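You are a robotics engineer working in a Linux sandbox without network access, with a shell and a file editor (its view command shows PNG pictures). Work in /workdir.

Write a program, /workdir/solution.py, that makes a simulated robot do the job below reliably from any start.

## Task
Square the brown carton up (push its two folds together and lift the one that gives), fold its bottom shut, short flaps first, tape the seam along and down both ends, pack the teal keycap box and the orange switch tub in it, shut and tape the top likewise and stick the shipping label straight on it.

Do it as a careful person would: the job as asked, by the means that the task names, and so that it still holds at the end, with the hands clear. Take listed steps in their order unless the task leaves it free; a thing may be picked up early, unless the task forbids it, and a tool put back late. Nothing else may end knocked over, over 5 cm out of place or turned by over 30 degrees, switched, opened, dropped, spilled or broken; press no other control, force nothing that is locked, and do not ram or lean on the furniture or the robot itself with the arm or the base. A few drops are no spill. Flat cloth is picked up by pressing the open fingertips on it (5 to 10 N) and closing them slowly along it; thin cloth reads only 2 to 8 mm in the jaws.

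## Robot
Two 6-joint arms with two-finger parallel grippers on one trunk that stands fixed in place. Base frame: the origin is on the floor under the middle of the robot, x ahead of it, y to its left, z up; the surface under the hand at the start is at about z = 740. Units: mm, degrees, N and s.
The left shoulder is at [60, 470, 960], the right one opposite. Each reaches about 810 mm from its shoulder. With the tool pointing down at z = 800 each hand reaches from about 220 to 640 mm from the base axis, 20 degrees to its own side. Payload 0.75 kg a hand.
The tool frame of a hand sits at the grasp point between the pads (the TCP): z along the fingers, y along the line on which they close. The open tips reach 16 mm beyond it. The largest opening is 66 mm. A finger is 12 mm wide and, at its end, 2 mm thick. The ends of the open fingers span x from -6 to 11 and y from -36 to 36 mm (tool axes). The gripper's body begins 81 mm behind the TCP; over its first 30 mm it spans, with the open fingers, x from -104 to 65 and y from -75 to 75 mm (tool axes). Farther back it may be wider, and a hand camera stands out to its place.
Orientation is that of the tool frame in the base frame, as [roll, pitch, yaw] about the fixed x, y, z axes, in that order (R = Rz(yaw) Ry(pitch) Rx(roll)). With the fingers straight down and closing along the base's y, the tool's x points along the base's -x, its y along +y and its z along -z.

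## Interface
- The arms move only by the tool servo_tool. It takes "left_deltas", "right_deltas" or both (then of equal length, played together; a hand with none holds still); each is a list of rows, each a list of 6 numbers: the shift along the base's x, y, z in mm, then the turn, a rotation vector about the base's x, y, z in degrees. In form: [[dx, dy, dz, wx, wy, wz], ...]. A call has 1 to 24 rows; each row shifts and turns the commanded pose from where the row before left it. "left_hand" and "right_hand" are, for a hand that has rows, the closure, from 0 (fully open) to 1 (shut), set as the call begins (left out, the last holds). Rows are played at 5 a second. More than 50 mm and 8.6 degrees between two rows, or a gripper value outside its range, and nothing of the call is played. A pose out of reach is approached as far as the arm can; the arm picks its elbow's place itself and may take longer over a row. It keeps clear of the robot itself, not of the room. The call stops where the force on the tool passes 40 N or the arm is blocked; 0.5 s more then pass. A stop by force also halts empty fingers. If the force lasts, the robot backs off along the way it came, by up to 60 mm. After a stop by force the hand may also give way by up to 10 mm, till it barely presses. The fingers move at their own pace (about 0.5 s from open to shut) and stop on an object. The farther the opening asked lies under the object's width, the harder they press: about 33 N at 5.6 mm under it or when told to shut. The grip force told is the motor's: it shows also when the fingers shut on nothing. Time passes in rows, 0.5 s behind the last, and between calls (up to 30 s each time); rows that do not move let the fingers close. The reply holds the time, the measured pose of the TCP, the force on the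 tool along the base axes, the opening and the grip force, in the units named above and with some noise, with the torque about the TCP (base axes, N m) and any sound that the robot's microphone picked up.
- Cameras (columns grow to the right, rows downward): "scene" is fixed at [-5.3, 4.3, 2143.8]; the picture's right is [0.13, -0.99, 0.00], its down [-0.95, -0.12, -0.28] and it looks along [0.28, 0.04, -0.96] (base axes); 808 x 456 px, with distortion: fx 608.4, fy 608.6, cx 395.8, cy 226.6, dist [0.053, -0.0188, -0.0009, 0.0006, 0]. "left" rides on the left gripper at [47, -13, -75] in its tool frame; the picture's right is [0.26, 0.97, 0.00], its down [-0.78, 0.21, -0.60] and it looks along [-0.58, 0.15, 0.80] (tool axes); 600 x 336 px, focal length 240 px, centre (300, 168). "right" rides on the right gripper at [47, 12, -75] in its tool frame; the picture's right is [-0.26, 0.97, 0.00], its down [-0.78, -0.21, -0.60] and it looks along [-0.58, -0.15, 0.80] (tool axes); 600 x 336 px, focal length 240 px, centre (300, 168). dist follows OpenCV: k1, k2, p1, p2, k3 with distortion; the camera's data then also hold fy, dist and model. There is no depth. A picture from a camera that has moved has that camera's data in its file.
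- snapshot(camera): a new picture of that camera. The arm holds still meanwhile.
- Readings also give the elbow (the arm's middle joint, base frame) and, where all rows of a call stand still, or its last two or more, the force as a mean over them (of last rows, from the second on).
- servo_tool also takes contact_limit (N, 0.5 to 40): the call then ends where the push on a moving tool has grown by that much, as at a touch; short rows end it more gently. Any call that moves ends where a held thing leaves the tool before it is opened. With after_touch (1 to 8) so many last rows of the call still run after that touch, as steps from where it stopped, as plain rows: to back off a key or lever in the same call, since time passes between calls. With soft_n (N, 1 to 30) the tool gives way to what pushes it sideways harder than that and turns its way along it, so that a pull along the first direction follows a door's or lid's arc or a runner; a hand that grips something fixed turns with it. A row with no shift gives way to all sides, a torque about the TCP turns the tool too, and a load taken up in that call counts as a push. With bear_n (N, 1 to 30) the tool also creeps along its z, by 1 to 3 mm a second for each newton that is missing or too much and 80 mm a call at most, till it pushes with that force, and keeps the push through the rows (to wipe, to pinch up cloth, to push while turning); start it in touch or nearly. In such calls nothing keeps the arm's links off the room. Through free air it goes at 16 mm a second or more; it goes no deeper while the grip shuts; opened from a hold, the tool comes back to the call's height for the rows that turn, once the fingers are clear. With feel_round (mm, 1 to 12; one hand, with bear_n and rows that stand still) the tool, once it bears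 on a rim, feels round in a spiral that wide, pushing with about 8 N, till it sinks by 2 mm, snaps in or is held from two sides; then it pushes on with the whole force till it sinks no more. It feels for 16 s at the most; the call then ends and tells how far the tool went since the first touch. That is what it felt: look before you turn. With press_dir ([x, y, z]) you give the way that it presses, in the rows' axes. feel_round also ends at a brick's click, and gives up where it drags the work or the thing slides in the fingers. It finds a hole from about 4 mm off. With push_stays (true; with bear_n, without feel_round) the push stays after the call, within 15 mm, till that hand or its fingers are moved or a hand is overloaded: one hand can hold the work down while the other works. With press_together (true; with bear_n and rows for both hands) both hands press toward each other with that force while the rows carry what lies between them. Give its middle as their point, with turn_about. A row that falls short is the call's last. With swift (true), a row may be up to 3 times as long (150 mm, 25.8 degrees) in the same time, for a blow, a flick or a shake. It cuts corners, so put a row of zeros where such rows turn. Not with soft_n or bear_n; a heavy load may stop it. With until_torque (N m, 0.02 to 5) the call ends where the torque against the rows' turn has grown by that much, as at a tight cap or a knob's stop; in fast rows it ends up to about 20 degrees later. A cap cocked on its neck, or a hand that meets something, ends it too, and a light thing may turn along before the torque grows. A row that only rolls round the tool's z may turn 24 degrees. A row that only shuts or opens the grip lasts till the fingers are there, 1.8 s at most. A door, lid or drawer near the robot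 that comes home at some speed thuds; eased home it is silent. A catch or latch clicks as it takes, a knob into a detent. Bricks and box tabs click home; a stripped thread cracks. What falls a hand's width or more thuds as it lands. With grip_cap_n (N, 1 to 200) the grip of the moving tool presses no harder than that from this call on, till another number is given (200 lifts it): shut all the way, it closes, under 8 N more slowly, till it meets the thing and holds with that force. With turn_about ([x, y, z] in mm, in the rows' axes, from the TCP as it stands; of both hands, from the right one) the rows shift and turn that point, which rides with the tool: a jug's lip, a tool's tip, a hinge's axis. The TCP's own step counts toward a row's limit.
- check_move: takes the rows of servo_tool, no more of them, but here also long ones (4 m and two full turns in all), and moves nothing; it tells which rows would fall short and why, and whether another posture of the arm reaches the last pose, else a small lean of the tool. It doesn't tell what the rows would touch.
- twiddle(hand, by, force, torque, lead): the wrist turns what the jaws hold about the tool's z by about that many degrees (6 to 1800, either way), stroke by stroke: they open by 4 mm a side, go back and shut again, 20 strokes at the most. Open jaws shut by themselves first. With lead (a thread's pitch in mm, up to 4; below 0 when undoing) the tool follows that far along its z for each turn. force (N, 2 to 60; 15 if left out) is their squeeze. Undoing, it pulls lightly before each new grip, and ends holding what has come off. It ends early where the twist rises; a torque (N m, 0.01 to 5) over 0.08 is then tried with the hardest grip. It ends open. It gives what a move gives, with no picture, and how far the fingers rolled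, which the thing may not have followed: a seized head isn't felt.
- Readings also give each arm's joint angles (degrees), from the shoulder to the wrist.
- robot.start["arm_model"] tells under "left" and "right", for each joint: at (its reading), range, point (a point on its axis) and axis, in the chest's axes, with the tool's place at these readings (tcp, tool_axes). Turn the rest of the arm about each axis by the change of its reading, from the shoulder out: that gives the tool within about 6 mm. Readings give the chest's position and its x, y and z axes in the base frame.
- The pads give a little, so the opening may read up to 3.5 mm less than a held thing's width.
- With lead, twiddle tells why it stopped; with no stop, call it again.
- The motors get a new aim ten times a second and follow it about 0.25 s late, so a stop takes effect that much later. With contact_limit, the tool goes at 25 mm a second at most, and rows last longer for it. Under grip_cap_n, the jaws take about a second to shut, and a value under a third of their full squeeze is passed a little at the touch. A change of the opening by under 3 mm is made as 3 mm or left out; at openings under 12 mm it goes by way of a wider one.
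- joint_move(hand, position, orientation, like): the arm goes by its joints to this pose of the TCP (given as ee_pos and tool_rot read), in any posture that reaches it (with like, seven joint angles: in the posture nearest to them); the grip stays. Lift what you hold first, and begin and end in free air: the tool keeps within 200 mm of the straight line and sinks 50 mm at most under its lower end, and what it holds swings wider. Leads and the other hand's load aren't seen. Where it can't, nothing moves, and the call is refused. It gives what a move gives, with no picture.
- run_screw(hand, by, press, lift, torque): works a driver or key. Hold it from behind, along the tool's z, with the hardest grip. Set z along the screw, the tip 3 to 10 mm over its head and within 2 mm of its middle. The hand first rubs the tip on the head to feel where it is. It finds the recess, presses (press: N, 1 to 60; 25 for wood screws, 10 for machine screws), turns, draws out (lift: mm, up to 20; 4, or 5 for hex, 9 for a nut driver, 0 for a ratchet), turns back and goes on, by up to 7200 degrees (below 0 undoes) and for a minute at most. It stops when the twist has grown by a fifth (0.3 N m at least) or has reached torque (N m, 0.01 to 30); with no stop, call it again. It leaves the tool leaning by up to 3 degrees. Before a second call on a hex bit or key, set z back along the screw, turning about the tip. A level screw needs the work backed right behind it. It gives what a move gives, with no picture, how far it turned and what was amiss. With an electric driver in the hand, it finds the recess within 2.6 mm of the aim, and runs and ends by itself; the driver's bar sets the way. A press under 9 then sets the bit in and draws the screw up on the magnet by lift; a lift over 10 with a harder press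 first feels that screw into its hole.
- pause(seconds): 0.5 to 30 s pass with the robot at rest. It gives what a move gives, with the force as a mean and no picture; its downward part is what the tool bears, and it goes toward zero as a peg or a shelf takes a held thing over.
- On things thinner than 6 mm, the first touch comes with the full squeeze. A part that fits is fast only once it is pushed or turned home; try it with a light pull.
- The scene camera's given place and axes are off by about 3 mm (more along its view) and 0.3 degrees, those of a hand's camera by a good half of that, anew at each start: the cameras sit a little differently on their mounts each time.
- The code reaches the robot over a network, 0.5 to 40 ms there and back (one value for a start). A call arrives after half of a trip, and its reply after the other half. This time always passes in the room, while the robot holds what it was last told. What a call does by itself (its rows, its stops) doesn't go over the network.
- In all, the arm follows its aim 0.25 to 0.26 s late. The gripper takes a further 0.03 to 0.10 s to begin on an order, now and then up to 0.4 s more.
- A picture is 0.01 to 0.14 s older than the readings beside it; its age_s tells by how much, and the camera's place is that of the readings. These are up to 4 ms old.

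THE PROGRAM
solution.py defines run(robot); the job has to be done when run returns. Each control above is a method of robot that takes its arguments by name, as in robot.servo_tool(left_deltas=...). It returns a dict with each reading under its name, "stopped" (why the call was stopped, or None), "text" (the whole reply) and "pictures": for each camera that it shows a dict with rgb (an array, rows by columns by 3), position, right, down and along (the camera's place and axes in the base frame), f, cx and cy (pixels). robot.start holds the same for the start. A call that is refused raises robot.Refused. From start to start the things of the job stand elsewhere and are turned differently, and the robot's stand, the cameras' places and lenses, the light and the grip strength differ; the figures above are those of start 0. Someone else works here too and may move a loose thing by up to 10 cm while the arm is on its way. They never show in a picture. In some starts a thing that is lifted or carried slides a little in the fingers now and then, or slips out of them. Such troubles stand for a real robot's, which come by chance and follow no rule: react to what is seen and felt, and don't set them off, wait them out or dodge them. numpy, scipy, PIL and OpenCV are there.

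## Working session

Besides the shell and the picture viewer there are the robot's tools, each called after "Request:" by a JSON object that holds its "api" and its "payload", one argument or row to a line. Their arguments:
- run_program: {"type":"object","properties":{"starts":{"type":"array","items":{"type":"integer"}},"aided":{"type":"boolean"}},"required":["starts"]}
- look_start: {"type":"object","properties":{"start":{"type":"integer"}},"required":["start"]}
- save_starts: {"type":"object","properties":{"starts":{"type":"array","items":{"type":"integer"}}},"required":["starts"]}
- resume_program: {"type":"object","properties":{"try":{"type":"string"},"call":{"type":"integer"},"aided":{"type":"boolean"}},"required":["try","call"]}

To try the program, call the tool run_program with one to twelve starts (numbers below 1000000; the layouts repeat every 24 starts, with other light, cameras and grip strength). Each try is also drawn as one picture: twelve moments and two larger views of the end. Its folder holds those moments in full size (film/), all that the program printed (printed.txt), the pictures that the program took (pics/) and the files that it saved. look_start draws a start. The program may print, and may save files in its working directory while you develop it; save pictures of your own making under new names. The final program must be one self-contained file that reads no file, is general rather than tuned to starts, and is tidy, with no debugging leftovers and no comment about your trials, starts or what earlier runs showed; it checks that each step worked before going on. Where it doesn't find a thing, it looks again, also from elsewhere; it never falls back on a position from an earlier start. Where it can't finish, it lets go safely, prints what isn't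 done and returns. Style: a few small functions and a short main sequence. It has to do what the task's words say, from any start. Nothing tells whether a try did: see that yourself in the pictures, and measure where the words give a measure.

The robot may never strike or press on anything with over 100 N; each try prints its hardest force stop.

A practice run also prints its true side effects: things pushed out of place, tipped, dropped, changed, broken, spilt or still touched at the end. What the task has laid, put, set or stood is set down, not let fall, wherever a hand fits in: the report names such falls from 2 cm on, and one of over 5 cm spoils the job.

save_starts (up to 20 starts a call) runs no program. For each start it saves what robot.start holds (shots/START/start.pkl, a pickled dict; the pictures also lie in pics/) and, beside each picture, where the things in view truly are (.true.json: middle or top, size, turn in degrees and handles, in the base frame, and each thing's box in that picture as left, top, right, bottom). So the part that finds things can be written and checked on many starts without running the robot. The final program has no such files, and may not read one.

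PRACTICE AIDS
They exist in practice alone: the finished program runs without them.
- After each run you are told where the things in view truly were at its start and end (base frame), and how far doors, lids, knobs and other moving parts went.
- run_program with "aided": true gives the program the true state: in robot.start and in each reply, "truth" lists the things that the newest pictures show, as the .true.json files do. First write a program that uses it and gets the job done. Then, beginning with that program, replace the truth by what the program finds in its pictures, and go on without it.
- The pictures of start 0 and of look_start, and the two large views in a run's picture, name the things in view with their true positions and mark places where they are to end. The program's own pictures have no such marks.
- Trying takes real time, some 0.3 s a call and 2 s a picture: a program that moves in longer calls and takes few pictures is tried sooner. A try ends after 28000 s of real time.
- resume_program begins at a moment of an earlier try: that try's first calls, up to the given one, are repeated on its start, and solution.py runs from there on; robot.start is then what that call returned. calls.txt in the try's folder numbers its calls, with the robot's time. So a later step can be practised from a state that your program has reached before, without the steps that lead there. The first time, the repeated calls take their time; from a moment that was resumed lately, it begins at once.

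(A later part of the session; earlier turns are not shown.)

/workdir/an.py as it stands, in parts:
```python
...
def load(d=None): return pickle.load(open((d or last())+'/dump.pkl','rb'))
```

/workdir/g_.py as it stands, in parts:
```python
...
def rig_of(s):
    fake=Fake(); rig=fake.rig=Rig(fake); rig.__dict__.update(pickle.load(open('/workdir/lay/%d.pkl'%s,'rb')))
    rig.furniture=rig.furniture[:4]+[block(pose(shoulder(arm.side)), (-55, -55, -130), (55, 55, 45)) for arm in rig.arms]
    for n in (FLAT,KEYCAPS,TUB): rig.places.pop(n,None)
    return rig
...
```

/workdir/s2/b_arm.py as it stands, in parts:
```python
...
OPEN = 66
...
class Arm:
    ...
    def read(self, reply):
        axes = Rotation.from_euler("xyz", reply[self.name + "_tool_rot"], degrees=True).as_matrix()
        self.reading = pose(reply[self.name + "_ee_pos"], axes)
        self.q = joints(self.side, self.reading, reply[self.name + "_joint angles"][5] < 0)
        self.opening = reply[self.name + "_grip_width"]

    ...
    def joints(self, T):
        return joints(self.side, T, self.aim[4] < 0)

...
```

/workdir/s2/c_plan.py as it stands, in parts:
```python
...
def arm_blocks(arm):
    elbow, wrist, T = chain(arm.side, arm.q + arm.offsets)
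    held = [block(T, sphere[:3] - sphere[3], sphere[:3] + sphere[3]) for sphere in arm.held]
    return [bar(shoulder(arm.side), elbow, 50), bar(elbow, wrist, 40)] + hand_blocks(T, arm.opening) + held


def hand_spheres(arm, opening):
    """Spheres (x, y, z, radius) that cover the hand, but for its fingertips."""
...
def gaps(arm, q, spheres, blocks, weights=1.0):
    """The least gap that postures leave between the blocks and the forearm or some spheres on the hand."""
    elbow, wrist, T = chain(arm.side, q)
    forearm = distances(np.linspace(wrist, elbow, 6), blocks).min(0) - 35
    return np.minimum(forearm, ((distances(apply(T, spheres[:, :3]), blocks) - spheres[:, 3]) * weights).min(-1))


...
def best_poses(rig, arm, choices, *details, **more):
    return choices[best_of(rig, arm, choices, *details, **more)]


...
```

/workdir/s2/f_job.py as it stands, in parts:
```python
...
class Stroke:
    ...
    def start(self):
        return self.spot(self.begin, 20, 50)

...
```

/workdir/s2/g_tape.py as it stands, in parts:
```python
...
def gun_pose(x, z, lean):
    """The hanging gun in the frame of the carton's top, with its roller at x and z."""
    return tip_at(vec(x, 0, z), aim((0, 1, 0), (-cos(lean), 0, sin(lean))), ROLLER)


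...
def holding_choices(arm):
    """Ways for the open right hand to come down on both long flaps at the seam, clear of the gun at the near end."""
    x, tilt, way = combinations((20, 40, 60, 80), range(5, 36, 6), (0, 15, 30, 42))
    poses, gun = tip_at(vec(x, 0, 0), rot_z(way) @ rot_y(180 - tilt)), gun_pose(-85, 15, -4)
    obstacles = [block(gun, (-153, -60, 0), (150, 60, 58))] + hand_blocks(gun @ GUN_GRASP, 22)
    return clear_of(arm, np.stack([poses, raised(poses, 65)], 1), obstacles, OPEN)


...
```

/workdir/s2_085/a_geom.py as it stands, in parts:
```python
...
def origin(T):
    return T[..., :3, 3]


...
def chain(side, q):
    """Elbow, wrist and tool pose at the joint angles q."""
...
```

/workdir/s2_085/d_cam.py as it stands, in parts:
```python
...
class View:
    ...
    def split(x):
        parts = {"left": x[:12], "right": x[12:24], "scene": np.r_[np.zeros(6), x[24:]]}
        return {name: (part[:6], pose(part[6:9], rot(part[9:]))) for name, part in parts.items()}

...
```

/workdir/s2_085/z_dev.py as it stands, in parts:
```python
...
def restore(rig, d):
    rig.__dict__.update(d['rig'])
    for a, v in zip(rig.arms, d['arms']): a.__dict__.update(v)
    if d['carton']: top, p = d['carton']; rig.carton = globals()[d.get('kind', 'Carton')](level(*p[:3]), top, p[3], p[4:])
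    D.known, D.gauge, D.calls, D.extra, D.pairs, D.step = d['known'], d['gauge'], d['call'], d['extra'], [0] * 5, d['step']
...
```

```bash
cd /workdir && cat s2/f_job.py s2/h_main.py
```

```text
# ---------------------------------------------------------------- helpers of the steps

def hand(point, along, closing, tip=TIP):
    return tip_at(vec(*point), aim(along, closing), tip)


def pushing(frame, T, *force):
    """A goal from a pose and a force that are both given in a frame."""
    return frame @ T, frame[:3, :3] @ vec(*force)


def together(goals):
    """Paths for some arms, from a list of their joint goals."""
    return {arm: [goal[arm] for goal in goals] for arm in goals[0]}


def poses_of(goals):
    return {arm: goal[0] for arm, goal in goals.items()}


def withdraw(rig):
    """Let go of whatever the hands pinch or press, and draw them back. What they carry is lifted."""
    for arm in rig.arms:
        back = UP if len(arm.held) else -arm.pose[:3, 2]
        ways = back, unit(UP + back), UP, unit(shoulder(arm.side) + 400 * UP - origin(arm.pose))
        away = [T for T in (shifted(arm.pose, way * 70) for way in ways) if room(arm.joints(T)) > 0]
        with contextlib.suppress(Failed):
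            if arm.opening > 1.5 and not len(arm.held):
                rig.grip({arm: min(arm.opening + 20, OPEN)})
            rig.move({arm: (away + [arm.target])[0]}, step=12)


def persist(rig, step, *arguments, tries=4):
    """Do a step; where it goes wrong, draw back, look at the carton and do it anew."""
    for attempt in range(1, tries + 1):
        try:
            if attempt > 1 and rig.carton and FLAT not in rig.places:
                observe(rig, skew=12)
            return step(rig, *arguments)
        except Failed as trouble:
            trouble_note(step, trouble)  # DEV
            withdraw(rig)
            if attempt == tries:
                raise
            print(f"{trouble}: trying again")


def drag(rig, paths):
    """Press on something with the shut fingertips and lead them along their paths."""
    travel(rig, {arm: raised(path[0], 70) for arm, path in paths.items()}, 0)
    rig.move({arm: raised(path[0], 14) for arm, path in paths.items()}, step=12)
    rig.move({arm: (path[0], -8 * UP) for arm, path in paths.items()}, step=7)
    rig.follow({arm: [(b, 3 * unit(origin(b) - origin(a) + 1e-6) - 8 * UP) for a, b in zip(path, path[1:])]
                for arm, path in paths.items()}, step=14, batch=12)
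    rig.follow({arm: [(path[-1], -8 * UP), raised(path[-1], 15), raised(path[-1], 70)] for arm, path in paths.items()}, step=15)


def site_scores(rig, sites, needs, cost, but=()):
    """For some frames, how well the worst need is met there. A need has choices of poses in that frame."""
    score = -cost
    for arm, choices, details in needs:
        hopeful = score > -60
        best = margins(rig, arm, sites[hopeful, None, None] @ choices, but=but, **details).max(1)
        score[hopeful] = np.minimum(score[hopeful], best - cost[hopeful])
    site_note(rig, sites, score, cost, needs, but)  # DEV
    return score


def better_site(rig, scores_at, here, *ranges, tolerance=5):
    """The best of all sites in some ranges of x, y and yaw; None if the present place is about as good."""
    sites = np.r_[[here], level(*combinations(*ranges))]
    scores = scores_at(rig, sites)
    return sites[scores.argmax()] if scores[0] < scores.max() - tolerance else None


def remoteness(sites, x, y, yaw, per_degree):
    return norm(vec(origin(sites)[:, 0] - x, origin(sites)[:, 1] - y, per_degree * wrap(yaw_of(sites) - yaw))) / 25


def footprint_gaps(rig, frames, half_length, half_width, but=(), height=15):
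    """How far a rectangle keeps from everything but the table's top, at each of some frames."""
    outline = dashed(rectangle(-half_length, half_length, -half_width, half_width, height))[::2, 0]
    return distances(apply(frames, outline), surroundings(rig, but)[1:]).min(-1)


# ---------------------------------------------------------------- carrying the keycap box and the tub

HOVER = 125
WIDTHS = {KEYCAPS: 48, TUB: 51}
GRASPS = {KEYCAPS: [tip_at(vec(x, 0, 15), rot_z(turn) @ rot_y(180 + tilt))
                    for x in (-15, 0, 15) for turn in (0, 180) for tilt in (-20, -10, 0, 10, 20)],
          TUB: [pose((0, 0, 50), rot_z(turn) @ rot_y(180 + tilt)) for turn in range(0, 360, 30) for tilt in (-20, -10, 0, 10)]}
SHAPES = {KEYCAPS: [(x, 0, 16, 26) for x in (-45, -15, 15, 45)], TUB: [(0, 0, 20, 30), (0, 0, 42, 30)]}


def in_tool(grasp, spheres):
    return np.c_[apply(inverse(grasp), np.array(spheres)[:, :3]), np.array(spheres)[:, 3]]


def approach(rig, arm, name, plan):
    """Hover over a thing until it shows where the plan has it. plan makes a list of poses that begins with the grasp."""
    for _ in range(4):
        expected = rig.places[name]
        poses = plan(expected)
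        found = locate(rig, name, views_from(rig, {arm: raised(poses[0], HOVER)}))
        period = {KEYCAPS: 180, TUB: 1e-3}.get(name, 360)
        turn = wrap(yaw_of(found) - yaw_of(expected), period)
        rig.places[name] = found = pose(origin(found), rot_z(yaw_of(expected) + turn))
        if norm(origin(found) - origin(expected)) < 15 and abs(turn) < 10 and norm(origin(arm.pose) - origin(poses[0])) < 140:
            return [found @ inverse(expected) @ poses[0], *poses[1:]]
    raise Failed(f"the {name} does not stay in one place")


def check_grip(arm, name, width):
    if abs(arm.opening - width) > 6:
        arm.hold()
        raise Failed(f"the {name} is not in the fingers")


def hover_over_carton(rig, T):
    """Bring the right hand's load to a pose over the carton and see whether that is still there. Returns how it was moved."""
    start = rig.carton.frame
    for _ in range(3):
        moved = rig.carton.frame @ inverse(start)
        travel(rig, {rig.right: moved @ T})
        found = rig.carton.sought(views_of_carton(rig, [rig.left]))
        if not found or norm(difference(rig.carton.frame, found.frame)) < 8:
            return moved
        rig.carton = found
    raise Failed("the carton does not stay in one place")


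def set_down(rig, arm, name, put, entry, spare):
    rig.settle(arm)
    rig.follow({arm: [raised(put, 45), raised(put, 22)]}, step=15)
    rig.settle(arm)
    check_grip(arm, name, WIDTHS[name])
    rig.move({arm: put}, step=6)
    arm.hold()
    rig.grip({arm: min(WIDTHS[name] + spare, OPEN)})
    rig.follow({arm: [raised(put, 45), shifted(put, entry)]}, step=15)


def carry(rig, arm, name, goals, entry=60 * UP, spare=15):
    """Pick a thing up and set it down at the best of some poses, to which it comes from a given offset."""
    around, grasps = rig.carton.blocks() if rig.carton else [], np.array(GRASPS[name])
    puts = np.array(goals) @ grasps[:, None]
    scores = margins(rig, arm, np.stack([puts, raised(puts, 45), shifted(puts, entry)], 2), [around] * 3, WIDTHS[name] + spare, [name])

    def plan(place):
        picks = np.stack([raised(place @ grasps, up) for up in (0, HOVER)], 1)
        both = np.minimum(margins(rig, arm, picks, [around], OPEN, [name]), scores.max(1))
        best = pick_best(arm, both)
        return picks[best, 0], puts[best, scores[best].argmax()]

    pick, put = approach(rig, arm, name, plan)
    grasp = inverse(rig.places[name]) @ pick
    rig.move({arm: raised(pick, 45)})
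    rig.settle(arm)
    rig.move({arm: pick}, step=10)
    rig.grip({arm: 0})
    check_grip(arm, name, WIDTHS[name])
    arm.hold(in_tool(grasp, SHAPES[name]))
    place = rig.places.pop(name)
    try:
        rig.move({arm: raised(pick, 50)}, step=15)
        if rig.carton:
            put = hover_over_carton(rig, shifted(put, entry)) @ put
        else:
            travel(rig, {arm: shifted(put, entry)})
        set_down(rig, arm, name, put, entry, spare)
        place = put @ inverse(grasp)
    except Failed:
        if len(arm.held):
            withdraw(rig)
            travel(rig, {arm: raised(pick, 60)})
            set_down(rig, arm, name, pick, 60 * UP, spare)
        raise
    finally:
        rig.places[name] = place


def free_spots(rig, name, xs, ys, wish, arms):
    """Poses for a thing near a wished place, on the bare table or on the flat carton, within reach of some arms."""
    spots = level(*combinations(xs, ys, range(0, 180, 30)))
    half = vec(*THINGS[name].boxes[0][1][:2])
    things = [block(T, (-75, -65, -9), (100, 65, 9)) for T in rig.places.values()]
    clutter = rig.clutter[(distances(rig.clutter, things) > 0) & (rig.clutter[:, 1] < ys[-1] + 120)][::3]
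    bare = (np.abs(apply(inverse(spots), clutter)[..., :2]) - half).max(-1).min(-1)
    on_flat = (np.abs(apply(inverse(rig.places.get(FLAT, np.eye(4))), origin(spots))[:, :2]) < (175, 115) - half[0]).all(1)
    gap = np.where(on_flat, np.minimum(footprint_gaps(rig, spots, *half, [name, FLAT]), 55), footprint_gaps(rig, spots, *half, [name]))
    stretch = sum(np.maximum(norm((origin(spots) - shoulder(arm.side))[:, :2]) - 570, 0) for arm in arms)
    best = (np.minimum(np.minimum(bare, 25), gap - 45) - norm(origin(spots)[:, :2] - wish) / 8 - stretch).argmax()
    return [spots[best] @ pose((0, 0, 9 * on_flat[best]), rot_z(turn)) for turn in range(0, 360, 180 if name == KEYCAPS else 45)]


def set_aside(rig, name):
    """Move a thing to the right of where the carton is handled, by way of the left hand if need be."""
    picks = np.stack([raised(rig.places[name] @ np.array(GRASPS[name]), up) for up in (0, HOVER)], 1)
    if margins(rig, rig.right, picks, (), OPEN, [name]).max() < 3:
        spots = free_spots(rig, name, np.arange(rig.edge + 40, 520, 20), range(-140, 100, 20), (380, -20), rig.arms)
        carry(rig, rig.left, name, spots)
        park(rig, rig.left)
    wish = (rig.edge + 130, -330) if name == KEYCAPS else (rig.edge + 260, -330)
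    carry(rig, rig.right, name, free_spots(rig, name, np.arange(rig.edge + 40, 620, 20), range(-440, -230, 20), wish, [rig.right]))


# ---------------------------------------------------------------- squaring the carton up

PAD = vec(2.5, -33, 16)  # the end of one finger of the open hand
FRONT_WALL = pose((-75, 0, 0))  # the middle of the wall that stays on the table, in the flat carton's frame
CLAMP_SPINS = vec(0, 180, -30, 30, 150, 210)


def fold_poses(gap, heights=(3, 6), angle=0):
    """The left hand as a stop at one fold and a right finger at the other, which is lifted by an angle."""
    late, tilt, radius = max(0, angle - 30) / 60, 25 + angle / 4, gap + np.interp(angle, (9, 16, 45, 90), (149, 147, 145, 146))
    return (hand((-107 - gap, 0, heights[0]), (sin(tilt), 0, -cos(tilt)), (-1, 0, 0)),
            hand((105 + radius * cos(angle), 0, radius * sin(angle) + heights[1] * (1 - late)),
                 (-sin(20 - 13 * late), .55 * late, -cos(20 - 13 * late)), (-1, 0, 0), PAD))


def wedge_pose(angle):
    """The left hand as it bends a short bottom flap into the lying carton."""
    way = 5 + angle / 2.8
    return hand((-105 + 52 * sin(angle) - 7 * cos(angle), -45 - 52 * cos(angle) - 7 * sin(angle), 45),
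                (cos(way) * sin(60), sin(way) * sin(60), -cos(60)), (-1, 0, 0))


def clamp_pose(side, gap, spin, lying=False):
    """An open hand against a short wall, in a frame in the middle of the carton, which leans to the right as it lies."""
    tilt = 10 * (lying and side > 0)
    return hand((-side * (105 + gap), 0, 0), (side * cos(tilt), 0, -sin(tilt)), rot_x(spin) @ UP)


def standing_way(wall, skew=10):
    """Frames of the carton's middle from lying to standing."""
    lying = wall @ pose((90 * sin(skew), -10, 92))
    standing = shifted(lying, (10, 0, 39)) @ pose(axes=rot_x(-90))
    return [lying, *(raised(lying, 120) @ pose(axes=rot_x(-15 * k)) for k in range(7)), raised(standing, 15), raised(standing, -2)]


def clamp_choices(side, way):
    stations = (1, 45), (0, 45), (0, 0), (3, 0), (5, 0), (-1, 0), (-1, 40), (-3, 50)
    return np.array([[way[i] @ clamp_pose(side, gap, spin, i == 0) for i, gap in stations] for spin in CLAMP_SPINS])


def squaring_scores(rig, sites):
    needs = [(rig.left, FRONT_WALL @ np.array([[fold_poses(16, (12, 0))[0], wedge_pose(0), wedge_pose(115)]]), {}),
             (rig.right, FRONT_WALL @ np.array([[fold_poses(16, (0, 12))[1], fold_poses(0, angle=90)[1]]]), {"opening": OPEN})]
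    needs += [(arm, clamp_choices(arm.side, standing_way(FRONT_WALL)), {"opening": OPEN}) for arm in rig.arms]
    cramped = np.maximum(12 - np.minimum(footprint_gaps(rig, sites, 181, 120, [FLAT]), origin(sites)[:, 0] - rig.edge - 90), 0)
    return site_scores(rig, sites, needs, cramped + remoteness(sites, 380, 110, -100, 7), [FLAT])


PRESS_POINTS = vec(*combinations((-160, -80, 15, 90, 160), (-95, 0, 95)), 9)  # on the flat carton


def press_pose(arm, points):
    """The shut hand on level things, leaning a little so that it reaches both near and far."""
    x, y, _ = np.moveaxis(points - shoulder(arm.side), -1, 0)
    lean = np.interp(np.hypot(x, y), (250, 600), (8, -12))
    return tip_at(points, rot_z(bearing(x, y)) @ rot_y(lean) @ rot_z(-bearing(x, y)) @ rot_y(180))


def press_pairs(rig, frames, spare=0):
    """For poses of the flat carton: with which pairs of points under the left and right hands it can be turned."""
    points = np.float32(apply(frames, PRESS_POINTS))
    left, right = ((np.abs(norm((points - shoulder(arm.side))[..., :2]) - 440) < 195 - spare) & (points[..., 0] > rig.edge + 8 + spare)
                   for arm in rig.arms)
    return (left[..., :, None] & right[..., None, :] & (points[..., :, None, 1] - points[..., None, :, 1] > 120 + spare)
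            & (norm(PRESS_POINTS[:, None] - PRESS_POINTS) > 230))


def sliding_way(rig, start, goal):
    """Poses through which the flat carton can slide to a goal without touching anything."""
    start, goal = (np.r_[origin(T)[:2], yaw_of(T)] for T in (start, goal))
    start[2] = goal[2] + wrap(start[2] - goal[2])
    states = vec(*np.meshgrid(goal[0] + 15 * np.arange(-6, 20), goal[1] + 15 * np.arange(-14, 26),
                              np.linspace(goal[2], start[2], int(abs(start[2] - goal[2]) / 9) + 2), indexing="ij"))
    frames, moves = level(*np.moveaxis(states, -1, 0)), list(itertools.product((-1, 0, 1), repeat=3))
    clear = np.minimum(footprint_gaps(rig, frames, 181, 120, [FLAT]), states[..., 0] - rig.edge - 50)
    pairs = np.packbits(press_pairs(rig, frames, 12).reshape(*clear.shape, -1), -1)
    tolls = [(1 + np.maximum(20 - clear, 0) ** 2 / 30) * (norm(move) or 1e6)
             + 500 * abs(move[2]) * ~(pairs & np.roll(pairs, np.negative(move), (0, 1, 2))).any(-1) for move in moves]
    rest = np.full(clear.shape, 1e9)
    rest[6, 14, 0] = 0
    for _ in range(70):
        around = np.lib.stride_tricks.sliding_window_view(np.pad(rest, 1, constant_values=1e9), clear.shape)
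        ahead = around.reshape(-1, *clear.shape) + tolls
        rest = np.minimum(rest, ahead.min(0))
    cells = [np.unravel_index(norm((states - start) * (1, 1, 100)).argmin(), clear.shape)]
    while rest[cells[-1]] and len(cells) < 70:
        cells.append(tuple(np.add(cells[-1], moves[ahead[(slice(None), *cells[-1])].argmin()])))
    log('slide clearance', min(clear[cell] for cell in cells).round(), len(cells), round(rest[cells[0]]), *[np.int32(states[cell]) for cell in cells[::5]])  # DEV
< truncated lines 298-373 >
...so."""
    left, right = rig.arms
    rig.move({right: pushing(wall, fold_poses(-6, (0, 0), 90)[1], -2, 0, -24)}, step=6)
    rig.move({left: wall @ shifted(fold_poses(0, angle=90)[0], (-35, 0, 67))})
    rig.move({left: wall @ shifted(wedge_pose(0), (-30, 0, 40))}, by_joints=True)
    rig.move({left: wall @ shifted(wedge_pose(0), (-12, 0, 0))})
    rig.follow({left: [pushing(wall, wedge_pose(angle), *vec(cos(angle), sin(angle), 0) * min(3, angle / 10))
                       for angle in range(0, 116, 23)]}, step=10, batch=3)
    rig.follow({left: [wall @ T for T in (*map(wedge_pose, (85, 55, 20)), shifted(wedge_pose(0), (-30, 0, 40)))]}, step=15)
    rig.move({right: shifted(right.pose, wall[:3, :3] @ (10, 0, 20))}, step=8)
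    rig.move({right: shifted(right.pose, wall[:3, :3] @ (40, 0, 50))})


def square_up(rig):
    rig.carton = None
    wall = push_folds(rig)
    wedge_open(rig, wall)
    rig.carton = LyingCarton(wall, UPSIDE_DOWN, 6, (50, 0, 0, 0))
    observe(rig, skew=15)
    del rig.places[FLAT]


def stand_up(rig):
    """Take the lying carton between both hands and stand it bottom up."""
    carton = rig.carton
    if not isinstance(carton, LyingCarton):
        return
    lying, *_, standing = way = standing_way(raised(carton.frame, -carton.top), carton.skew)
    spins = {arm: CLAMP_SPINS[best_of(rig, arm, clamp_choices(arm.side, way), (), OPEN, cost=6 * np.abs(sin(CLAMP_SPINS)))]
             for arm in rig.arms}

    def both(frame, gap, push=0):
        return {arm: pushing(frame, clamp_pose(arm.side, gap, spins[arm], frame is lying), arm.side * push, 0, 0) for arm in rig.arms}

    travel(rig, poses_of(both(way[1], 45)), OPEN)
    rig.move(both(lying, 45))
    rig.follow(together([both(lying, 0), both(lying, 0, 9)]), step=8)
    rig.carton = Carton(standing @ pose((0, 0, -17), rot_x(90) @ rot_z(180)), UPSIDE_DOWN, carton.skew, carton.flaps)
    rig.follow(together([both(frame, 0, 9) for frame in way[1:-1]]), step=15, turn=6, batch=12)
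    rig.follow(together([both(standing, 0, 9), both(raised(standing, 2), 6)]), step=5)
    rig.follow(together([both(raised(standing, 5), 40), both(way[-3], 50)]), step=15)
    try:
        observe(rig, skew=15)
    except Failed:
        rig.carton = carton
        raise


# ---------------------------------------------------------------- moving the standing carton

def crampedness(rig, sites, half_length=109):
    return np.maximum(25 - np.minimum(footprint_gaps(rig, sites, half_length, 79), origin(sites)[:, 0] - rig.edge - 65), 0)


def swivel(rig, way):
    """Draw the open carton along a way by a long flap."""
    arm, carton = rig.left, rig.carton
    which = RIGHT if carton.flaps[LEFT] > 25 else LEFT
    flap = inverse(carton.frame) @ carton.flap(which, carton.flaps[which])
    pinches = [flap @ pose((0, 0, FLAP - 35), rot_x(tilt) @ aim(-UP, (spin, 0, 0))) for spin in (1, -1) for tilt in (-20, 0, 20)]
    choices = [[way[0] @ pinch @ pose((0, 0, -70)), *(way @ pinch), way[-1] @ pinch @ pose((0, 0, -70))] for pinch in pinches]
    above, *path, away = best_poses(rig, arm, choices, (), 40)
    travel(rig, {arm: above}, 40)
    rig.move({arm: path[0]}, step=15)
    rig.grip({arm: 0})
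    rig.follow({arm: path[1:]}, step=12)
    rig.grip({arm: 30})
    rig.move({arm: away})


def slide_shut(rig, way):
    """Slide the carton along a way with a fingertip on each long flap."""
    paths = {}
    for arm in rig.arms:
        points = apply(way, (70 * arm.side, 42 * arm.side, 0))
        others = [[block(T @ pose(axes=rot_z(31)), (-400 * arm.side, -300, 0), (5 * arm.side, 300, 400))] for T in way[[0, -1]]]
        axes = best_axes(rig, arm, lambda axes: [tip_at(points[i] + up * UP, axes) for up in (0, 70) for i in (0, -1)], others * 2, (12, 20, 28))
        paths[arm] = tip_at(points, axes)
    drag(rig, paths)


def bring(rig, move, scores_at, yaws):
    """Move the carton until it stands about as well as it can."""
    for attempt in range(5):
        carton = rig.carton
        site = better_site(rig, scores_at, raised(carton.frame, -carton.top), np.arange(max(rig.edge + 100, 320), 440, 12),
                           range(-40, 150, 15), yaws, tolerance=5 + 2 * attempt)
        if site is None:
            return
        move(rig, stepped(carton.frame, difference(carton.frame, raised(site, carton.top)) * np.linspace(0, 1, 6)[:, None]))
        rig.carton = Carton(site, carton.top, carton.skew, carton.flaps)
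        observe(rig, skew=abs(carton.skew) + 5)
    raise Failed("the carton does not go where it is needed")


# ---------------------------------------------------------------- folding the flaps

LED = 49  # the angle to which the right long flap is led over the short ones


def sprung(angle):
    """The angle to which a flap springs back from an angle that it was creased to."""
    return np.sign(angle) * np.clip(0.6 * abs(angle) - 7, 0, 70)


def push_along(rig, paths):
    """Lead hands along their paths a little at a time, and give up where they are held back."""
    for first in range(0, len(next(iter(paths.values()))), 2):
        rig.follow({arm: path[first:first + 2] for arm, path in paths.items()}, step=10)
        if max(norm(origin(arm.pose) - origin(arm.target)) for arm in paths) > 24:
            raise Failed("a flap is stuck")


class Stroke:
    """A plan for a fingertip that pushes a flap to an angle.

    holds are choices for the hand's pose about that fingertip, and force is the push on the flap, outward."""
    opening = 0

    def __init__(self, rig, arm, flap, end, holds, force, obstacles):
        self.arm, self.carton, self.flap, self.holds, self.force = arm, rig.carton, flap, holds, force
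        self.begin, self.end = min(rig.carton.flaps[flap], 50), end
        choices = [self.spot(angle) for angle in np.linspace(self.begin, end, 4)] + [self.start(), self.release()[-1]]
        self.holds = holds[best_of(rig, arm, np.stack(choices, 1), [obstacles] * 5, self.opening)]

    def spot(self, angle, off=0, up=0):
        point = self.touch(angle) - (off * np.sign(self.force), 0, 0)
        return shifted(self.holds, apply(self.carton.flap(self.flap, angle), point) + up * UP)

    def start(self):
        return self.spot(self.begin, 20, 50)

    def bend(self):
        return [(self.spot(angle), self.carton.flap(self.flap, angle)[:3, 0] * self.force * min(1, i / 2))
                for i, angle in enumerate(np.linspace(self.begin, self.end, 10))]

    def release(self):
        angles = np.linspace(self.end, sprung(self.end), 4)[1:]
        return [self.spot(angle, 6 if self.end > 100 else 20) for angle in angles] + [self.spot(angles[-1], 20, 50)]


class Tucking(Stroke):
    """Folds a short flap into the carton."""

    def __init__(self, rig, arm, flap):
        super().__init__(rig, arm, flap, 110, tip_at(0, leaning(10, 20, 28, 36)), -4, own_half(rig.carton, flap))

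    def touch(self, angle):
        return vec(4 + max(0, 45 - angle) / 5, 0, 57)


class Wedging(Stroke):
    """Folds the far short flap in between the long walls, which keeps them square, with the inner finger of the open hand.

    The outer finger ends behind the wall, as a stop against the other hand's push."""
    opening = OPEN

    def __init__(self, rig):
        super().__init__(rig, rig.left, FAR, 110, straddles(rig.carton, FAR, (5, 12, 20), range(-20, 21, 5)), -4, own_half(rig.carton, FAR))

    def touch(self, angle):
        return vec(2 + max(0, 30 - angle) / 4, 0, 57 / sin(max(angle, 90)))


class Spreading(Stroke):
    """Bends a long flap outward."""

    def __init__(self, rig, arm, flap):
        super().__init__(rig, arm, flap, -85, tip_at(0, leaning(10, 20, 28)), 4, own_half(rig.carton, flap))

    def touch(self, angle):
        return vec(-4, 0, 56)


class Shutting(Stroke):
    """Folds a long flap in with the inner finger of the open hand. The outer one ends beside the wall, as a stop."""
    opening = OPEN

    def __init__(self, rig, arm, end):
        flap = LEFT if arm is rig.left else RIGHT
        super().__init__(rig, arm, flap, end, straddles(rig.carton, flap, [20], range(-30, 31, 10)), -5, arm_blocks(rig.other(arm)))

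    def touch(self, angle):
        return vec(3 + max(0, -angle) / 3, -30 * self.arm.side, 56)


def own_half(carton, flap):
    """What a hand at a flap has to keep clear of: the neighbouring walls and flaps, and the other hand's half of the carton."""
    return carton.blocks(range(1 - flap % 2, 8, 2)) + [block(carton.flap(flap, 0), (-400, -300, 0), ((-107, -68)[flap % 2], 300, 400))]


def straddles(carton, flap, tilts, leans):
    """Poses of an open hand about its inner fingertip, with the outer one lower and beyond the hinge of a flap."""
    return np.array([tip_at(0, carton.flap(flap, 0)[:3, :3] @ rot_y(tilt) @ aim(-UP, (spin, 0, 0)) @ rot_y(lean), PAD * (1, spin, 1))
                     for spin in (1, -1) for tilt in tilts for lean in leans])


def push_flaps(rig, strokes, in_turn=False):
    """Push flaps, each with its hand, and let them spring back."""
    travel(rig, {stroke.arm: stroke.start() for stroke in strokes}, {stroke.arm: stroke.opening for stroke in strokes})
    rig.move({stroke.arm: stroke.spot(stroke.begin, 18) for stroke in strokes})
    for group in [[stroke] for stroke in strokes] if in_turn else [strokes]:
        push_along(rig, {stroke.arm: stroke.bend() for stroke in group})
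    let_spring(rig, strokes)


def let_spring(rig, strokes):
    rig.wait()
    rig.follow({stroke.arm: stroke.release() for stroke in strokes}, step=14)
    for stroke in strokes:
        rig.carton.flaps[stroke.flap] = sprung(stroke.end)


def pinch_pose(carton, angle, spin, back=0, inward=0):
    """The right hand round the near end of the right long flap."""
    return carton.flap(RIGHT, angle) @ hand((-inward, -56 - back * sin(50), 10 + back * cos(50)), (0, sin(50), -cos(50)), (spin, 0, 0))


def pinch_choices(carton):
    return np.array([[pinch_pose(carton, angle, spin, back) for angle, back in ((-10, 0), (LED, 0), (LED, 100))] for spin in (1, -1)])


def lead_long_flap(rig, spin):
    """The short flaps stand up enough to block the long ones: hold them down and lead the right long flap over them."""
    (left, right), carton = rig.arms, rig.carton
    first = np.clip(carton.flaps[RIGHT], -15, 20)

    def on_short(axes, angle, off=4, up=0):
        return tip_at(apply(carton.flap(FAR, angle), (off, 8, 50)) + (up - 2) * UP, axes)

    leaned = Carton(carton.frame, carton.top, carton.skew, (90, carton.flaps[LEFT], 90, LED))
    axes = best_axes(rig, left, lambda axes: [on_short(axes, 95), on_short(axes, 50, 15, 50)],
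                     [leaned.blocks((1, 5, 7)) + hand_blocks(pinch_pose(carton, LED, spin))], (10, 20, 28))
    above = pinch_pose(carton, first, spin, inward=5)
    travel(rig, {left: on_short(axes, 50, 15, 50), right: raised(above, 90)}, {left: 0, right: 56})
    rig.settle(right)
    push_along(rig, {left: [on_short(axes, 50, 15), on_short(axes, 75), (on_short(axes, 97), -1.5 * UP)],
                     right: [raised(above, 45), raised(above, 18), pinch_pose(carton, first, spin)]})
    rig.move({right: pinch_pose(carton, 22, spin)})
    rig.grip({right: 0})
    if right.opening < 1.5:
        raise Failed("the long flap is not between the fingers")
    rig.follow({right: [pinch_pose(carton, angle, spin) for angle in (31, 40, LED)]}, step=10, turn=4, batch=3)
    rig.move({left: on_short(axes, 90, up=100)})
    carton.flaps[[FAR, NEAR, RIGHT]] = 88, 88, LED


def press_flat(rig, arm):
    """Press the long flap on a hand's side flat and keep it so. Returns the stroke."""
    stroke = Shutting(rig, arm, 97)
    travel(rig, {arm: stroke.start()}, OPEN)
    rig.move({arm: stroke.spot(stroke.begin, 18)})
    push_along(rig, {arm: stroke.bend()})
    rig.carton.flaps[stroke.flap] = 90
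    return stroke


def crease_long_flaps(rig):
    """Press the long flaps flat in turn, while the other hand holds the short flaps down and the carton in place."""
    (left, right), carton = rig.arms, rig.carton
    if carton.flaps[[LEFT, RIGHT]].max() > 33:
        strokes = [press_flat(rig, arm) for arm in rig.arms[::1 if carton.flaps[LEFT] > carton.flaps[RIGHT] else -1]]
    else:
        spin = (1, -1)[best_of(rig, right, pinch_choices(carton))]
        lead_long_flap(rig, spin)
        strokes = [press_flat(rig, left)]
        rig.move({right: pinch_pose(carton, LED - 8, spin, inward=-9)}, step=3, grips={right: 38})
        rig.move({right: pinch_pose(carton, LED - 8, spin, 100, -9)}, step=12)
        carton.flaps[RIGHT] = sprung(LED)
        strokes.append(press_flat(rig, right))
    let_spring(rig, strokes)
    carton.flaps[[FAR, NEAR]] = 88


def tuck_short_flaps(rig):
    for _ in range(4):
        angles = rig.carton.flaps
        if angles[[FAR, NEAR]].min() > 52 and abs(rig.carton.skew) < 9:
            return
        slack = rig.carton.top == UPSIDE_DOWN
        push_flaps(rig, [Wedging(rig) if slack else Tucking(rig, rig.left, FAR), Tucking(rig, rig.right, NEAR)], in_turn=slack)
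        observe(rig, skew=15)
    raise Failed("the short flaps do not stay folded")


def fold_long_flaps(rig):
    """Crease both long flaps so that they lean far over the short ones."""
    for _ in range(6):
        angles = rig.carton.flaps[[LEFT, RIGHT]]
        if angles.min() > 35:
            return
        bring_to_folding(rig)
        if angles.min() < -18:
            push_flaps(rig, [Shutting(rig, arm, 8) for arm in rig.arms])
        else:
            crease_long_flaps(rig)
        observe(rig)
    raise Failed("the long flaps do not fold over the short ones")


def folding_scores(rig, sites):
    carton = Carton(np.eye(4), rig.carton.top, 0, (0, -40, 0, -40))
    needs = [(rig.right, raised(pinch_choices(carton), -TABLE), {})]
    if carton.top == UPRIGHT:
        tucks = np.stack([tip_at(apply(carton.frame, at), leaning(10, 20, 28)[::7]) for at in ((140, 0, 100), (55, 0, -22))], 1)
        needs += [(rig.left, raised(clear_of(rig.left, tucks, own_half(carton, FAR)), -TABLE), {})]
    return site_scores(rig, sites, needs, crampedness(rig, sites) + remoteness(sites, 385, 45, 24, 4))


def bring_to_folding(rig):
    bring(rig, swivel, folding_scores, range(12, 37, 4))


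# ---------------------------------------------------------------- the job

def clear_table(rig):
    for name in sorted((KEYCAPS, TUB), key=lambda name: origin(rig.places[name])[1]):
        persist(rig, set_aside, name)
    park(rig, rig.right)


def fold_flaps(rig):
    tuck_short_flaps(rig)
    fold_long_flaps(rig)


def fill(rig):
    bring_to_folding(rig)
    spread_long_flaps(rig)
    for name in (KEYCAPS, TUB):
        if name in rig.places:
            pack(rig, name)


STEPS = [survey, clear_table, square_up, stand_up, fold_flaps, tape_seam, turn_over, fill, fold_flaps, tape_seam, stick_label, park]
```

```bash
cd /workdir && grep -n "#400\|#401\|#405" runs/088_start4/log.txt | cut -c1-600; cat runs/088_start4/printed.txt | head; grep -rhi "out of reach" runs/*/log.txt | grep -v TROUBLE | cut -c1-420 | tail -5; cat g_.py
```

```text
72: #400 press_wall:1882 l[ 286  -87 1037] e[-1 -1 -3] F[  3 -15  -1] w21.9 slip[ 6 -3  0]    C346,94,-137 bbf=90 bw=92 fbf=90 lbf=90 lw=87 rw=87
73: #401 withdraw:1050 l[ 286  -87 1038] e[  0   0 -70] F[  3 -14  -1] w21.9 slip[ 6 -3  0]    C346,94,-137 bbf=90 bw=92 fbf=90 lbf=90 lw=87 rw=87
78: #405 put_gun_back:1799 l[ 315  -26 1254] e[-100 -331   37] F[ 0  0 -4] w21.9 slip[ 6 -3  0]    C351,89,-138 bbf=52 bw=92 fbf=52 lbf=88 lw=87 rw=87
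79:TROUBLE tape_seam a move fell short (out of reach) #405 [('tape_seam', 1976), ('put_gun_back', 1799)]
import sys; sys.argv=['x']
exec(open('dry.py').read().split("if __name__")[0])
def rig_of(s):
    fake=Fake(); rig=fake.rig=Rig(fake); rig.__dict__.update(pickle.load(open('/workdir/lay/%d.pkl'%s,'rb')))
    rig.furniture=rig.furniture[:4]+[block(pose(shoulder(arm.side)), (-55, -55, -130), (55, 55, 45)) for arm in rig.arms]
    for n in (FLAT,KEYCAPS,TUB): rig.places.pop(n,None)
    return rig
if __name__=='__main__':
  for s in (4,3,6):
    rig=rig_of(s); print('start',s,'edge',rig.edge, 'label',origin(rig.places[LABEL]).round())
    for far in (60,68):
      ST=np.array([gun_pose(*at) for at in ((-135, -46, -4), (-95,-46,-4),(-98, 28, -4), (40, 12, 8), (130, 0, far), (130, -50, far), (100,-50,far), (150, -50, 35))])
      sites=level(*combinations(np.arange(max(rig.edge+90,300),440,15),range(-60,200,20),range(25,91,5)))
      L=[margins(rig,rig.left,sites[:,None]@raised(ST,top)@GUN_GRASP,held=in_tool(GUN_GRASP,GUN_SHAPE),opening=22) for top in (UPRIGHT,UPSIDE_DOWN)]
      ok=np.minimum(*L)>-5; S=sites[ok]
      R=[margins(rig,rig.right,S[:,None,None]@np.stack([raised(holding_poses(), top + up) for up in (0, 60)], 1),opening=OPEN).max(1) for top in (UPRIGHT,UPSIDE_DOWN)]
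      gap=footprint_gaps(rig,S,109,79)
      sc=np.min([L[0][ok],L[1][ok],*R,gap-10],0)
      for yaw in range(25,91,5):
        m=np.abs(yaw_of(S)-yaw)<1
        if m.any(): i=np.where(m)[0][sc[m].argmax()]; print(' far',far,'yaw',yaw,origin(S[i])[:2],[round(v[i]) for v in (L[0][ok],L[1][ok],*R,gap)], 'n>8',(sc[m]>8).sum())
```

View /workdir/runs/088_start4/film.png

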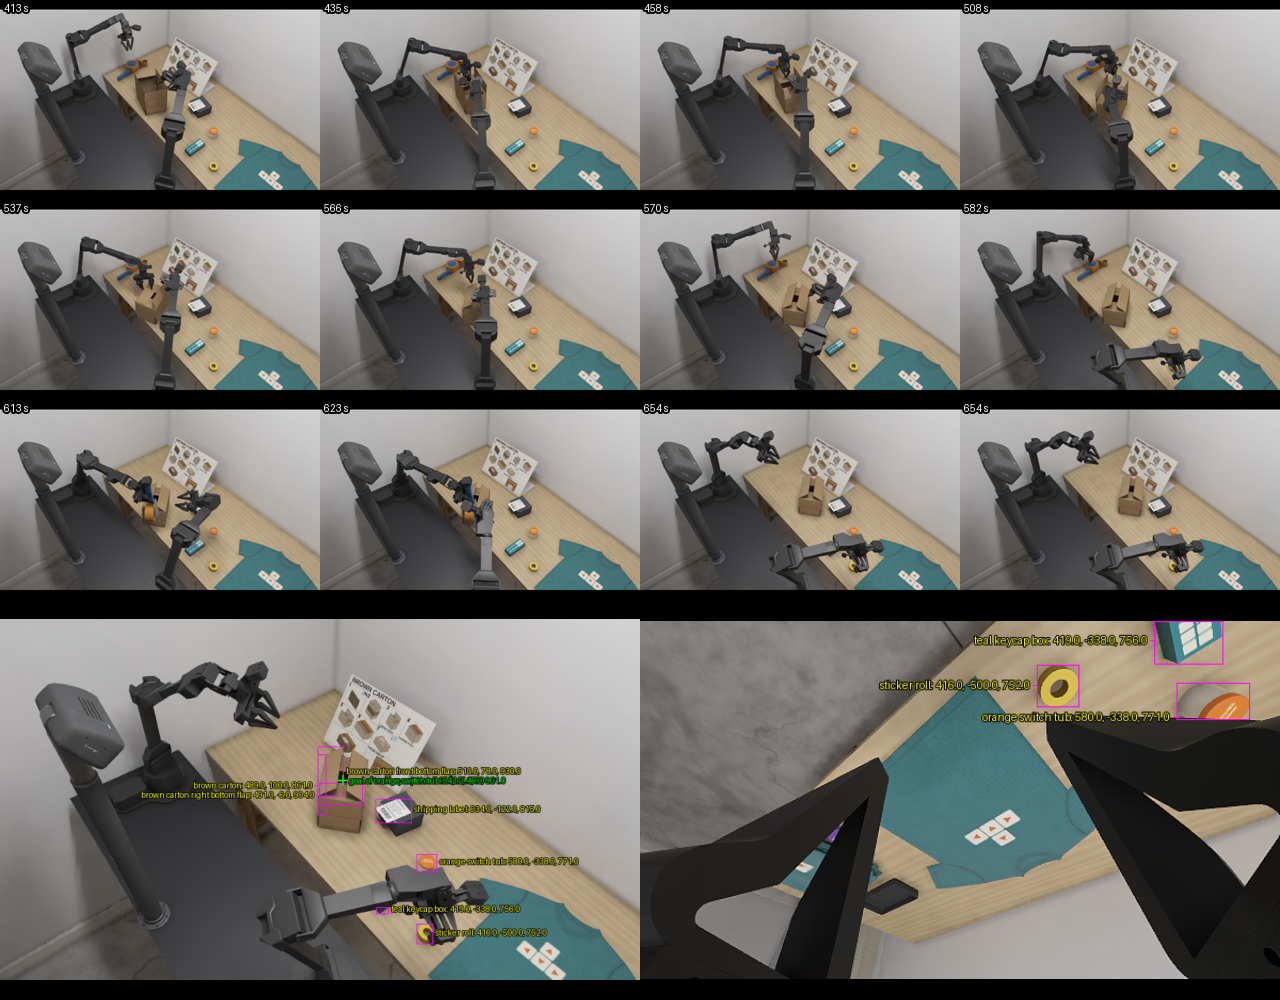

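```bash
cd /workdir && cat > /tmp/q.py <<'E'
import sys; sys.argv=['x']
exec(open('g_.py').read().split("if __name__=='__main__':\n  for")[0])
d=pickle.load(open('runs/088_start4/state_624.80.pkl','rb'))
rig=rig_of(4); restore(rig,d)
g=d['extra']['grasp']; F=rig.carton.frame
for at in ((-145,25,-4),(-130,-50,-4),(-121,-54,-4)):
    T=F@gun_pose(*at)@g; q=rig.left.joints(T); print(at,q,chain(1,q)[0],chain(1,q)[1],origin(T))
T = best_poses(rig, rig.right, F @ holding_choices(rig.right), [arm_blocks(rig.left)] * 2, OPEN)[0]
qr=rig.right.joints(T); print(qr,chain(-1,qr)[:2],origin(T))
rig.left.q=q-rig.left.offsets
print(gaps(rig.right,qr,hand_spheres(rig.right,66),arm_blocks(rig.left)))
for b in arm_blocks(rig.left): print(origin(b[0]).round(), b[1], gaps(rig.right,qr,hand_spheres(rig.right,66),[b]).round())
E
python3 /tmp/q.py; cat dry.py | head -70
```

```text
(-145, 25, -4) [ 76.5  33.2  38.5 -21.5  74.5  26.5] [ 110.   261.8 1178.4] [ 176.5  -15.1 1272.7] [ 270.2 -102.8 1119.5]
(-130, -50, -4) [ 75.   27.6  62.5 -23.9  56.9  32.7] [ 109.8  284.7 1198.2] [ 187.6   -5.  1197.7] [ 281.3  -92.7 1044.5]
(-121, -54, -4) [ 74.   26.7  64.8 -23.7  55.2  32.4] [ 111.7  289.3 1201.3] [ 194.2    1.  1193.7] [ 287.9  -86.6 1040.5]
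# dry run of the job on a kinematic stand-in: dry.py [-v] starts...
import sys,os,pickle,glob,types,time,traceback
src=''.join(open(f).read() for f in sorted(glob.glob('/workdir/s2/[a-z]_*.py'))); exec(compile(src,'solution.py','exec'))
V='-v' in sys.argv; SAG=SAG*0; PLAY=PLAY*0; PLAY_BY_LOAD=PLAY_BY_LOAD*0
def log(*a):
    s=' '.join(map(str,a))
    if V or not s.startswith((' ','fold miss','gain','cut')): print('   ',s)
class Fake:
    Refused=ZeroDivisionError
    def __init__(s): s.start=pickle.load(open('/workdir/shots/0/start.pkl','rb')); s.worst={}
    def reply(s):
        r=dict(stopped=None,text='heard: rip snap\n')
        for a in s.rig.arms:
            T=s.T[a.name]; r[a.name+'_ee_pos']=origin(T); r[a.name+'_tool_rot']=Rotation.from_matrix(T[:3,:3]).as_euler('xyz',True); r[a.name+'_grip_width']=max(s.o[a.name],2.4)
            r[a.name+'_joint angles']=[0]*5+[a.aim[4],0]
        return r
    def pause(s,**k): return s.reply()
    def joint_move(s,hand,position,orientation,like): s.T[hand]=pose(position,Rotation.from_euler('xyz',orientation,True).as_matrix()); r=s.reply(); r[hand+'_joint angles'][5]=like[5]; return r
    def servo_tool(s,**k):
        D.calls+=1; P={}
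        for a in s.rig.arms:
            s.o[a.name]=OPEN*(1-k[a.name+'_hand']) if a.name+'_hand' in k else s.o[a.name]; P[a]=[]
            for row in k.get(a.name+'_deltas',[]): s.T[a.name]=stepped(s.T[a.name],np.array(row)); P[a].append(s.T[a.name])
        r=s.reply()
        for a in s.rig.arms: a.read(r)
        for a,Ts in P.items():
            if not Ts: continue
            q=a.joints(np.array(Ts)); sp=np.r_[hand_spheres(a,s.o[a.name])[16:],a.held]
            sets={'furn%d'%i:[b] for i,b in enumerate(s.rig.furniture)}; sets.update({n:[block(T,*b) for b in THINGS[n].boxes] for n,T in s.rig.places.items()})
            sets['arm']=arm_blocks(s.rig.other(a))
            for n,B in sets.items():
                g=gaps(a,q[-1:] if n=='arm' else q,sp,B).min()
                if g<3 and not (n=='furn0' and len(a.held)): key=(where2(),a.name[0],n); s.worst[key]=min(s.worst.get(key,99),round(g))
            if room(q).min()<2: s.worst[(where2(),a.name[0],'room')]=round(room(q).min())
        return r
def where2():
    f=inspect.currentframe().f_back.f_back
    while f.f_code.co_name in SKIP: f=f.f_back
    return f.f_code.co_name
def note(*a): pass
def stage(*a,**k): pass
tape_note=find_note=check_grip=note
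def check_tape(rig): rig.carton.flaps[:]=90
carton_note=note
def votes(*a): return np.ones(99)
def label_on_carton(rig):
    D.lab=not getattr(D,'lab',0); return None if D.lab else np.eye(4)
gun_note=note
def fit(*a): return np.zeros(3),1
def fit_gun(*a): return GUN_GRASP,1
def View(*a): return None
def find(rig,views,name,*a,**k): return rig.places[name]
def _fitted(self,*a): return self,1
Carton.fitted=_fitted
def dry(s):
    fake=Fake(); rig=fake.rig=Rig(fake); fs=sorted(glob.glob('/workdir/lay/%d.pkl'%s)); rig.__dict__.update(pickle.load(open(fs[-1],'rb')))
    rig.furniture=rig.furniture[:4]+[block(pose(shoulder(arm.side)), (-55, -55, -130), (55, 55, 45)) for arm in rig.arms]
    fake.T={a.name:forward(a.side,PARKED[a.name]) for a in rig.arms}; fake.o={a.name:66 for a in rig.arms}
    for a in rig.arms: a.aim=PARKED[a.name]; a.read(fake.reply()); a.command=a.reading
    D.calls=0; t=time.time(); print('start',s,'edge',rig.edge)
    for step in STEPS[1:LAST]:
        try: step(rig)
        except Failed as e: trouble_note(step,e); break
    print('    calls',D.calls,'cpu',round(time.time()-t),' '.join('%s/%s/%s:%d'%(*k,v) for k,v in fake.worst.items()))
    return rig
if __name__=='__main__':
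    LAST=int(os.environ.get('LAST',99))
    for s in sys.argv[1:]:
        if s!='-v': dry(int(s))Traceback (most recent call last):
  File "/tmp/q.py", line 8, in <module>
    T = best_poses(rig, rig.right, F @ holding_choices(rig.right), [arm_blocks(rig.left)] * 2, OPEN)[0]
        ~~~~~~~~~~^^^^^^^^^^^^^^^^^^^^^^^^^^^^^^^^^^^^^^^^^^^^^^^^^^^^^^^^^^^^^^^^^^^^^^^^^^^^^^^^^^
  File "solution.py", line 449, in best_poses
    return choices[best_of(rig, arm, choices, *details, **more)]
                   ~~~~~~~^^^^^^^^^^^^^^^^^^^^^^^^^^^^^^^^^^^^^
  File "solution.py", line 445, in best_of
    return pick_best(arm, margins(rig, arm, np.asarray(choices), *details) - cost)
  File "solution.py", line 437, in pick_best
    plan_note(arm, scores)  # DEV
    ~~~~~~~~~^^^^^^^^^^^^^
  File "solution.py", line 2211, in plan_note
    def plan_note(arm, scores): log(' ' * int(scores.max() > 3) + 'plan', where(), arm.name[0], round(scores.max()))
                                                                          ~~~~~^^
  File "solution.py", line 2187, in where
    while f.f_code.co_name in SKIP or f.f_code.co_name.startswith('<'): f = f.f_back
          ^^^^^^^^
AttributeError: 'NoneType' object has no attribute 'f_code'
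```

```bash
cd /workdir && cat > solution.py <<'E'
def run(robot):
    f=open('log.txt','a')
    print(robot.start['text'][:2500],file=f)
    for row in ([0,0,20,0,0,0],[0,0,70,0,0,0],[10,10,0,0,0,0],[-20,0,0,0,0,0],[0,20,0,0,0,0],[0,-20,0,0,0,0]):
        r=robot.check_move(left_deltas=[row]); print(row,r['text'][:400],file=f)
    print({k:v for k,v in r.items() if k not in('truth','text')},file=f)
E
```

```text
(no output)
```

Request:
{"api": "resume_program", "payload": {
  "try": "088_start4",
  "call": 400
}}

```text
start 4: the program ran to its end; ended at 639 s after 6 calls; force stops 0; side effects: parcel back bottom is still touched; parcel front bottom is still touched; parcel gun is still touched; picture: runs/089_start4/film.png
truly, at the start (base frame, mm): teal keycap box middle [411.0, -232.0, 756.0], turned -144.0 degrees; brown carton inside top [414.0, 258.0, 818.0], turned -54.0 degrees; orange switch tub middle [457.0, -50.0, 771.0], turned 177.0 degrees; shipping label middle [634.0, -122.0, 815.0], turned -101.0 degrees; brown carton left bottom flap middle [363.0, 259.0, 748.0], turned to 0.0 degrees (shut 90.0, open 0.0); brown carton left wall middle [428.0, 306.0, 748.0], turned to 2.0 degrees (shut 90.0, open 0.0); brown carton front bottom flap middle [378.0, 232.0, 742.0], turned to 0.0 degrees (shut 90.0, open 0.0); brown carton left top flap middle [493.0, 353.0, 748.0], turned to 0.0 degrees (shut 90.0, open 0.0); brown carton front top flap middle [513.0, 331.0, 742.0], turned to 0.0 degrees (shut 90.0, open 0.0); brown carton back bottom flap middle [466.0, 111.0, 751.0], turned to 0.0 degrees (shut 90.0, open 0.0); brown carton back wall middle [534.0, 160.0, 751.0], turned to 178.0 degrees (shut 90.0, open 0.0);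 brown carton back top flap middle [602.0, 209.0, 751.0], turned to 0.0 degrees (shut 90.0, open 0.0); blue tape gun middle [504.0, 537.0, 769.0], turned 11.0 degrees
truly, at the end (base frame, mm): brown carton middle [346.0, 94.0, 861.0], turned -137.0 degrees; teal keycap box middle [419.0, -338.0, 756.0], turned 179.0 degrees; brown carton inside top [398.0, 37.0, 901.0], turned -137.0 degrees; orange switch tub middle [580.0, -338.0, 771.0], turned 135.0 degrees; shipping label middle [634.0, -122.0, 815.0], turned -101.0 degrees; brown carton left bottom flap middle [446.0, 83.0, 903.0], turned to 90.0 degrees (shut 90.0, open 0.0); brown carton front bottom flap middle [372.0, 66.0, 907.0], turned to 90.3 degrees (shut 90.0, open 0.0); brown carton back bottom flap middle [420.0, 5.0, 907.0], turned to 90.3 degrees (shut 90.0, open 0.0); blue tape gun middle [263.0, -90.0, 989.0], turned 53.0 degrees; brown carton left wall middle [475.0, 107.0, 861.0], turned to 87.4 degrees (shut 90.0, open 0.0); brown carton back wall middle [446.0, -23.0, 861.0], turned to 92.6 degrees (shut 90.0, open 0.0); brown carton right bottom flap middle [346.0, -12.0, 903.0], turned to 90.0 degrees (shut 90.0, open 0.0); brown carton right wall middle [317.0, -37.0, 861.0], turned to 87.4 degrees (shut 90.0, open 0.0); brown carton front top flap middle [347.0, 94.0, 778.0], turned to 0.4 degrees (shut 90.0, open 0.0); brown carton right top flap middle [317.0, -37.0, 782.0], turned to -0.0 degrees (shut 90.0, open 0.0); label feeder middle [666.0, -128.0, 777.0], turned -101.0 degrees
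truly, parts that move: brown carton left bottom flap turns from 90 (shut) to 0 (open) degrees: 0 at the start, 0 to 90 on the way, 90 at the end; brown carton left wall turns from 90 (shut) to 0 (open) degrees: 2 at the start, 2 to 88.2 on the way, 87.4 at the end; brown carton front bottom flap turns from 90 (shut) to 0 (open) degrees: 0 at the start, 0 to 90.3 on the way, 90.3 at the end; brown carton left top flap turns from 90 (shut) to 0 (open) degrees: 0 at the start, 0 to 0.3 on the way, 0.3 at the end; brown carton front top flap turns from 90 (shut) to 0 (open) degrees: 0 at the start, -0.9 to 1.8 on the way, 0.4 at the end; brown carton back bottom flap turns from 90 (shut) to 0 (open) degrees: 0 at the start, 0 to 90.3 on the way, 90.3 at the end; brown carton back wall turns from 90 (shut) to 0 (open) degrees: 178 at the start, 91.8 to 178 on the way, 92.6 at the end; brown carton back top flap turns from 90 (shut) to 0 (open) degrees: 0 at the start, -1 to 8.2 on the way, 0.3 at the end
```

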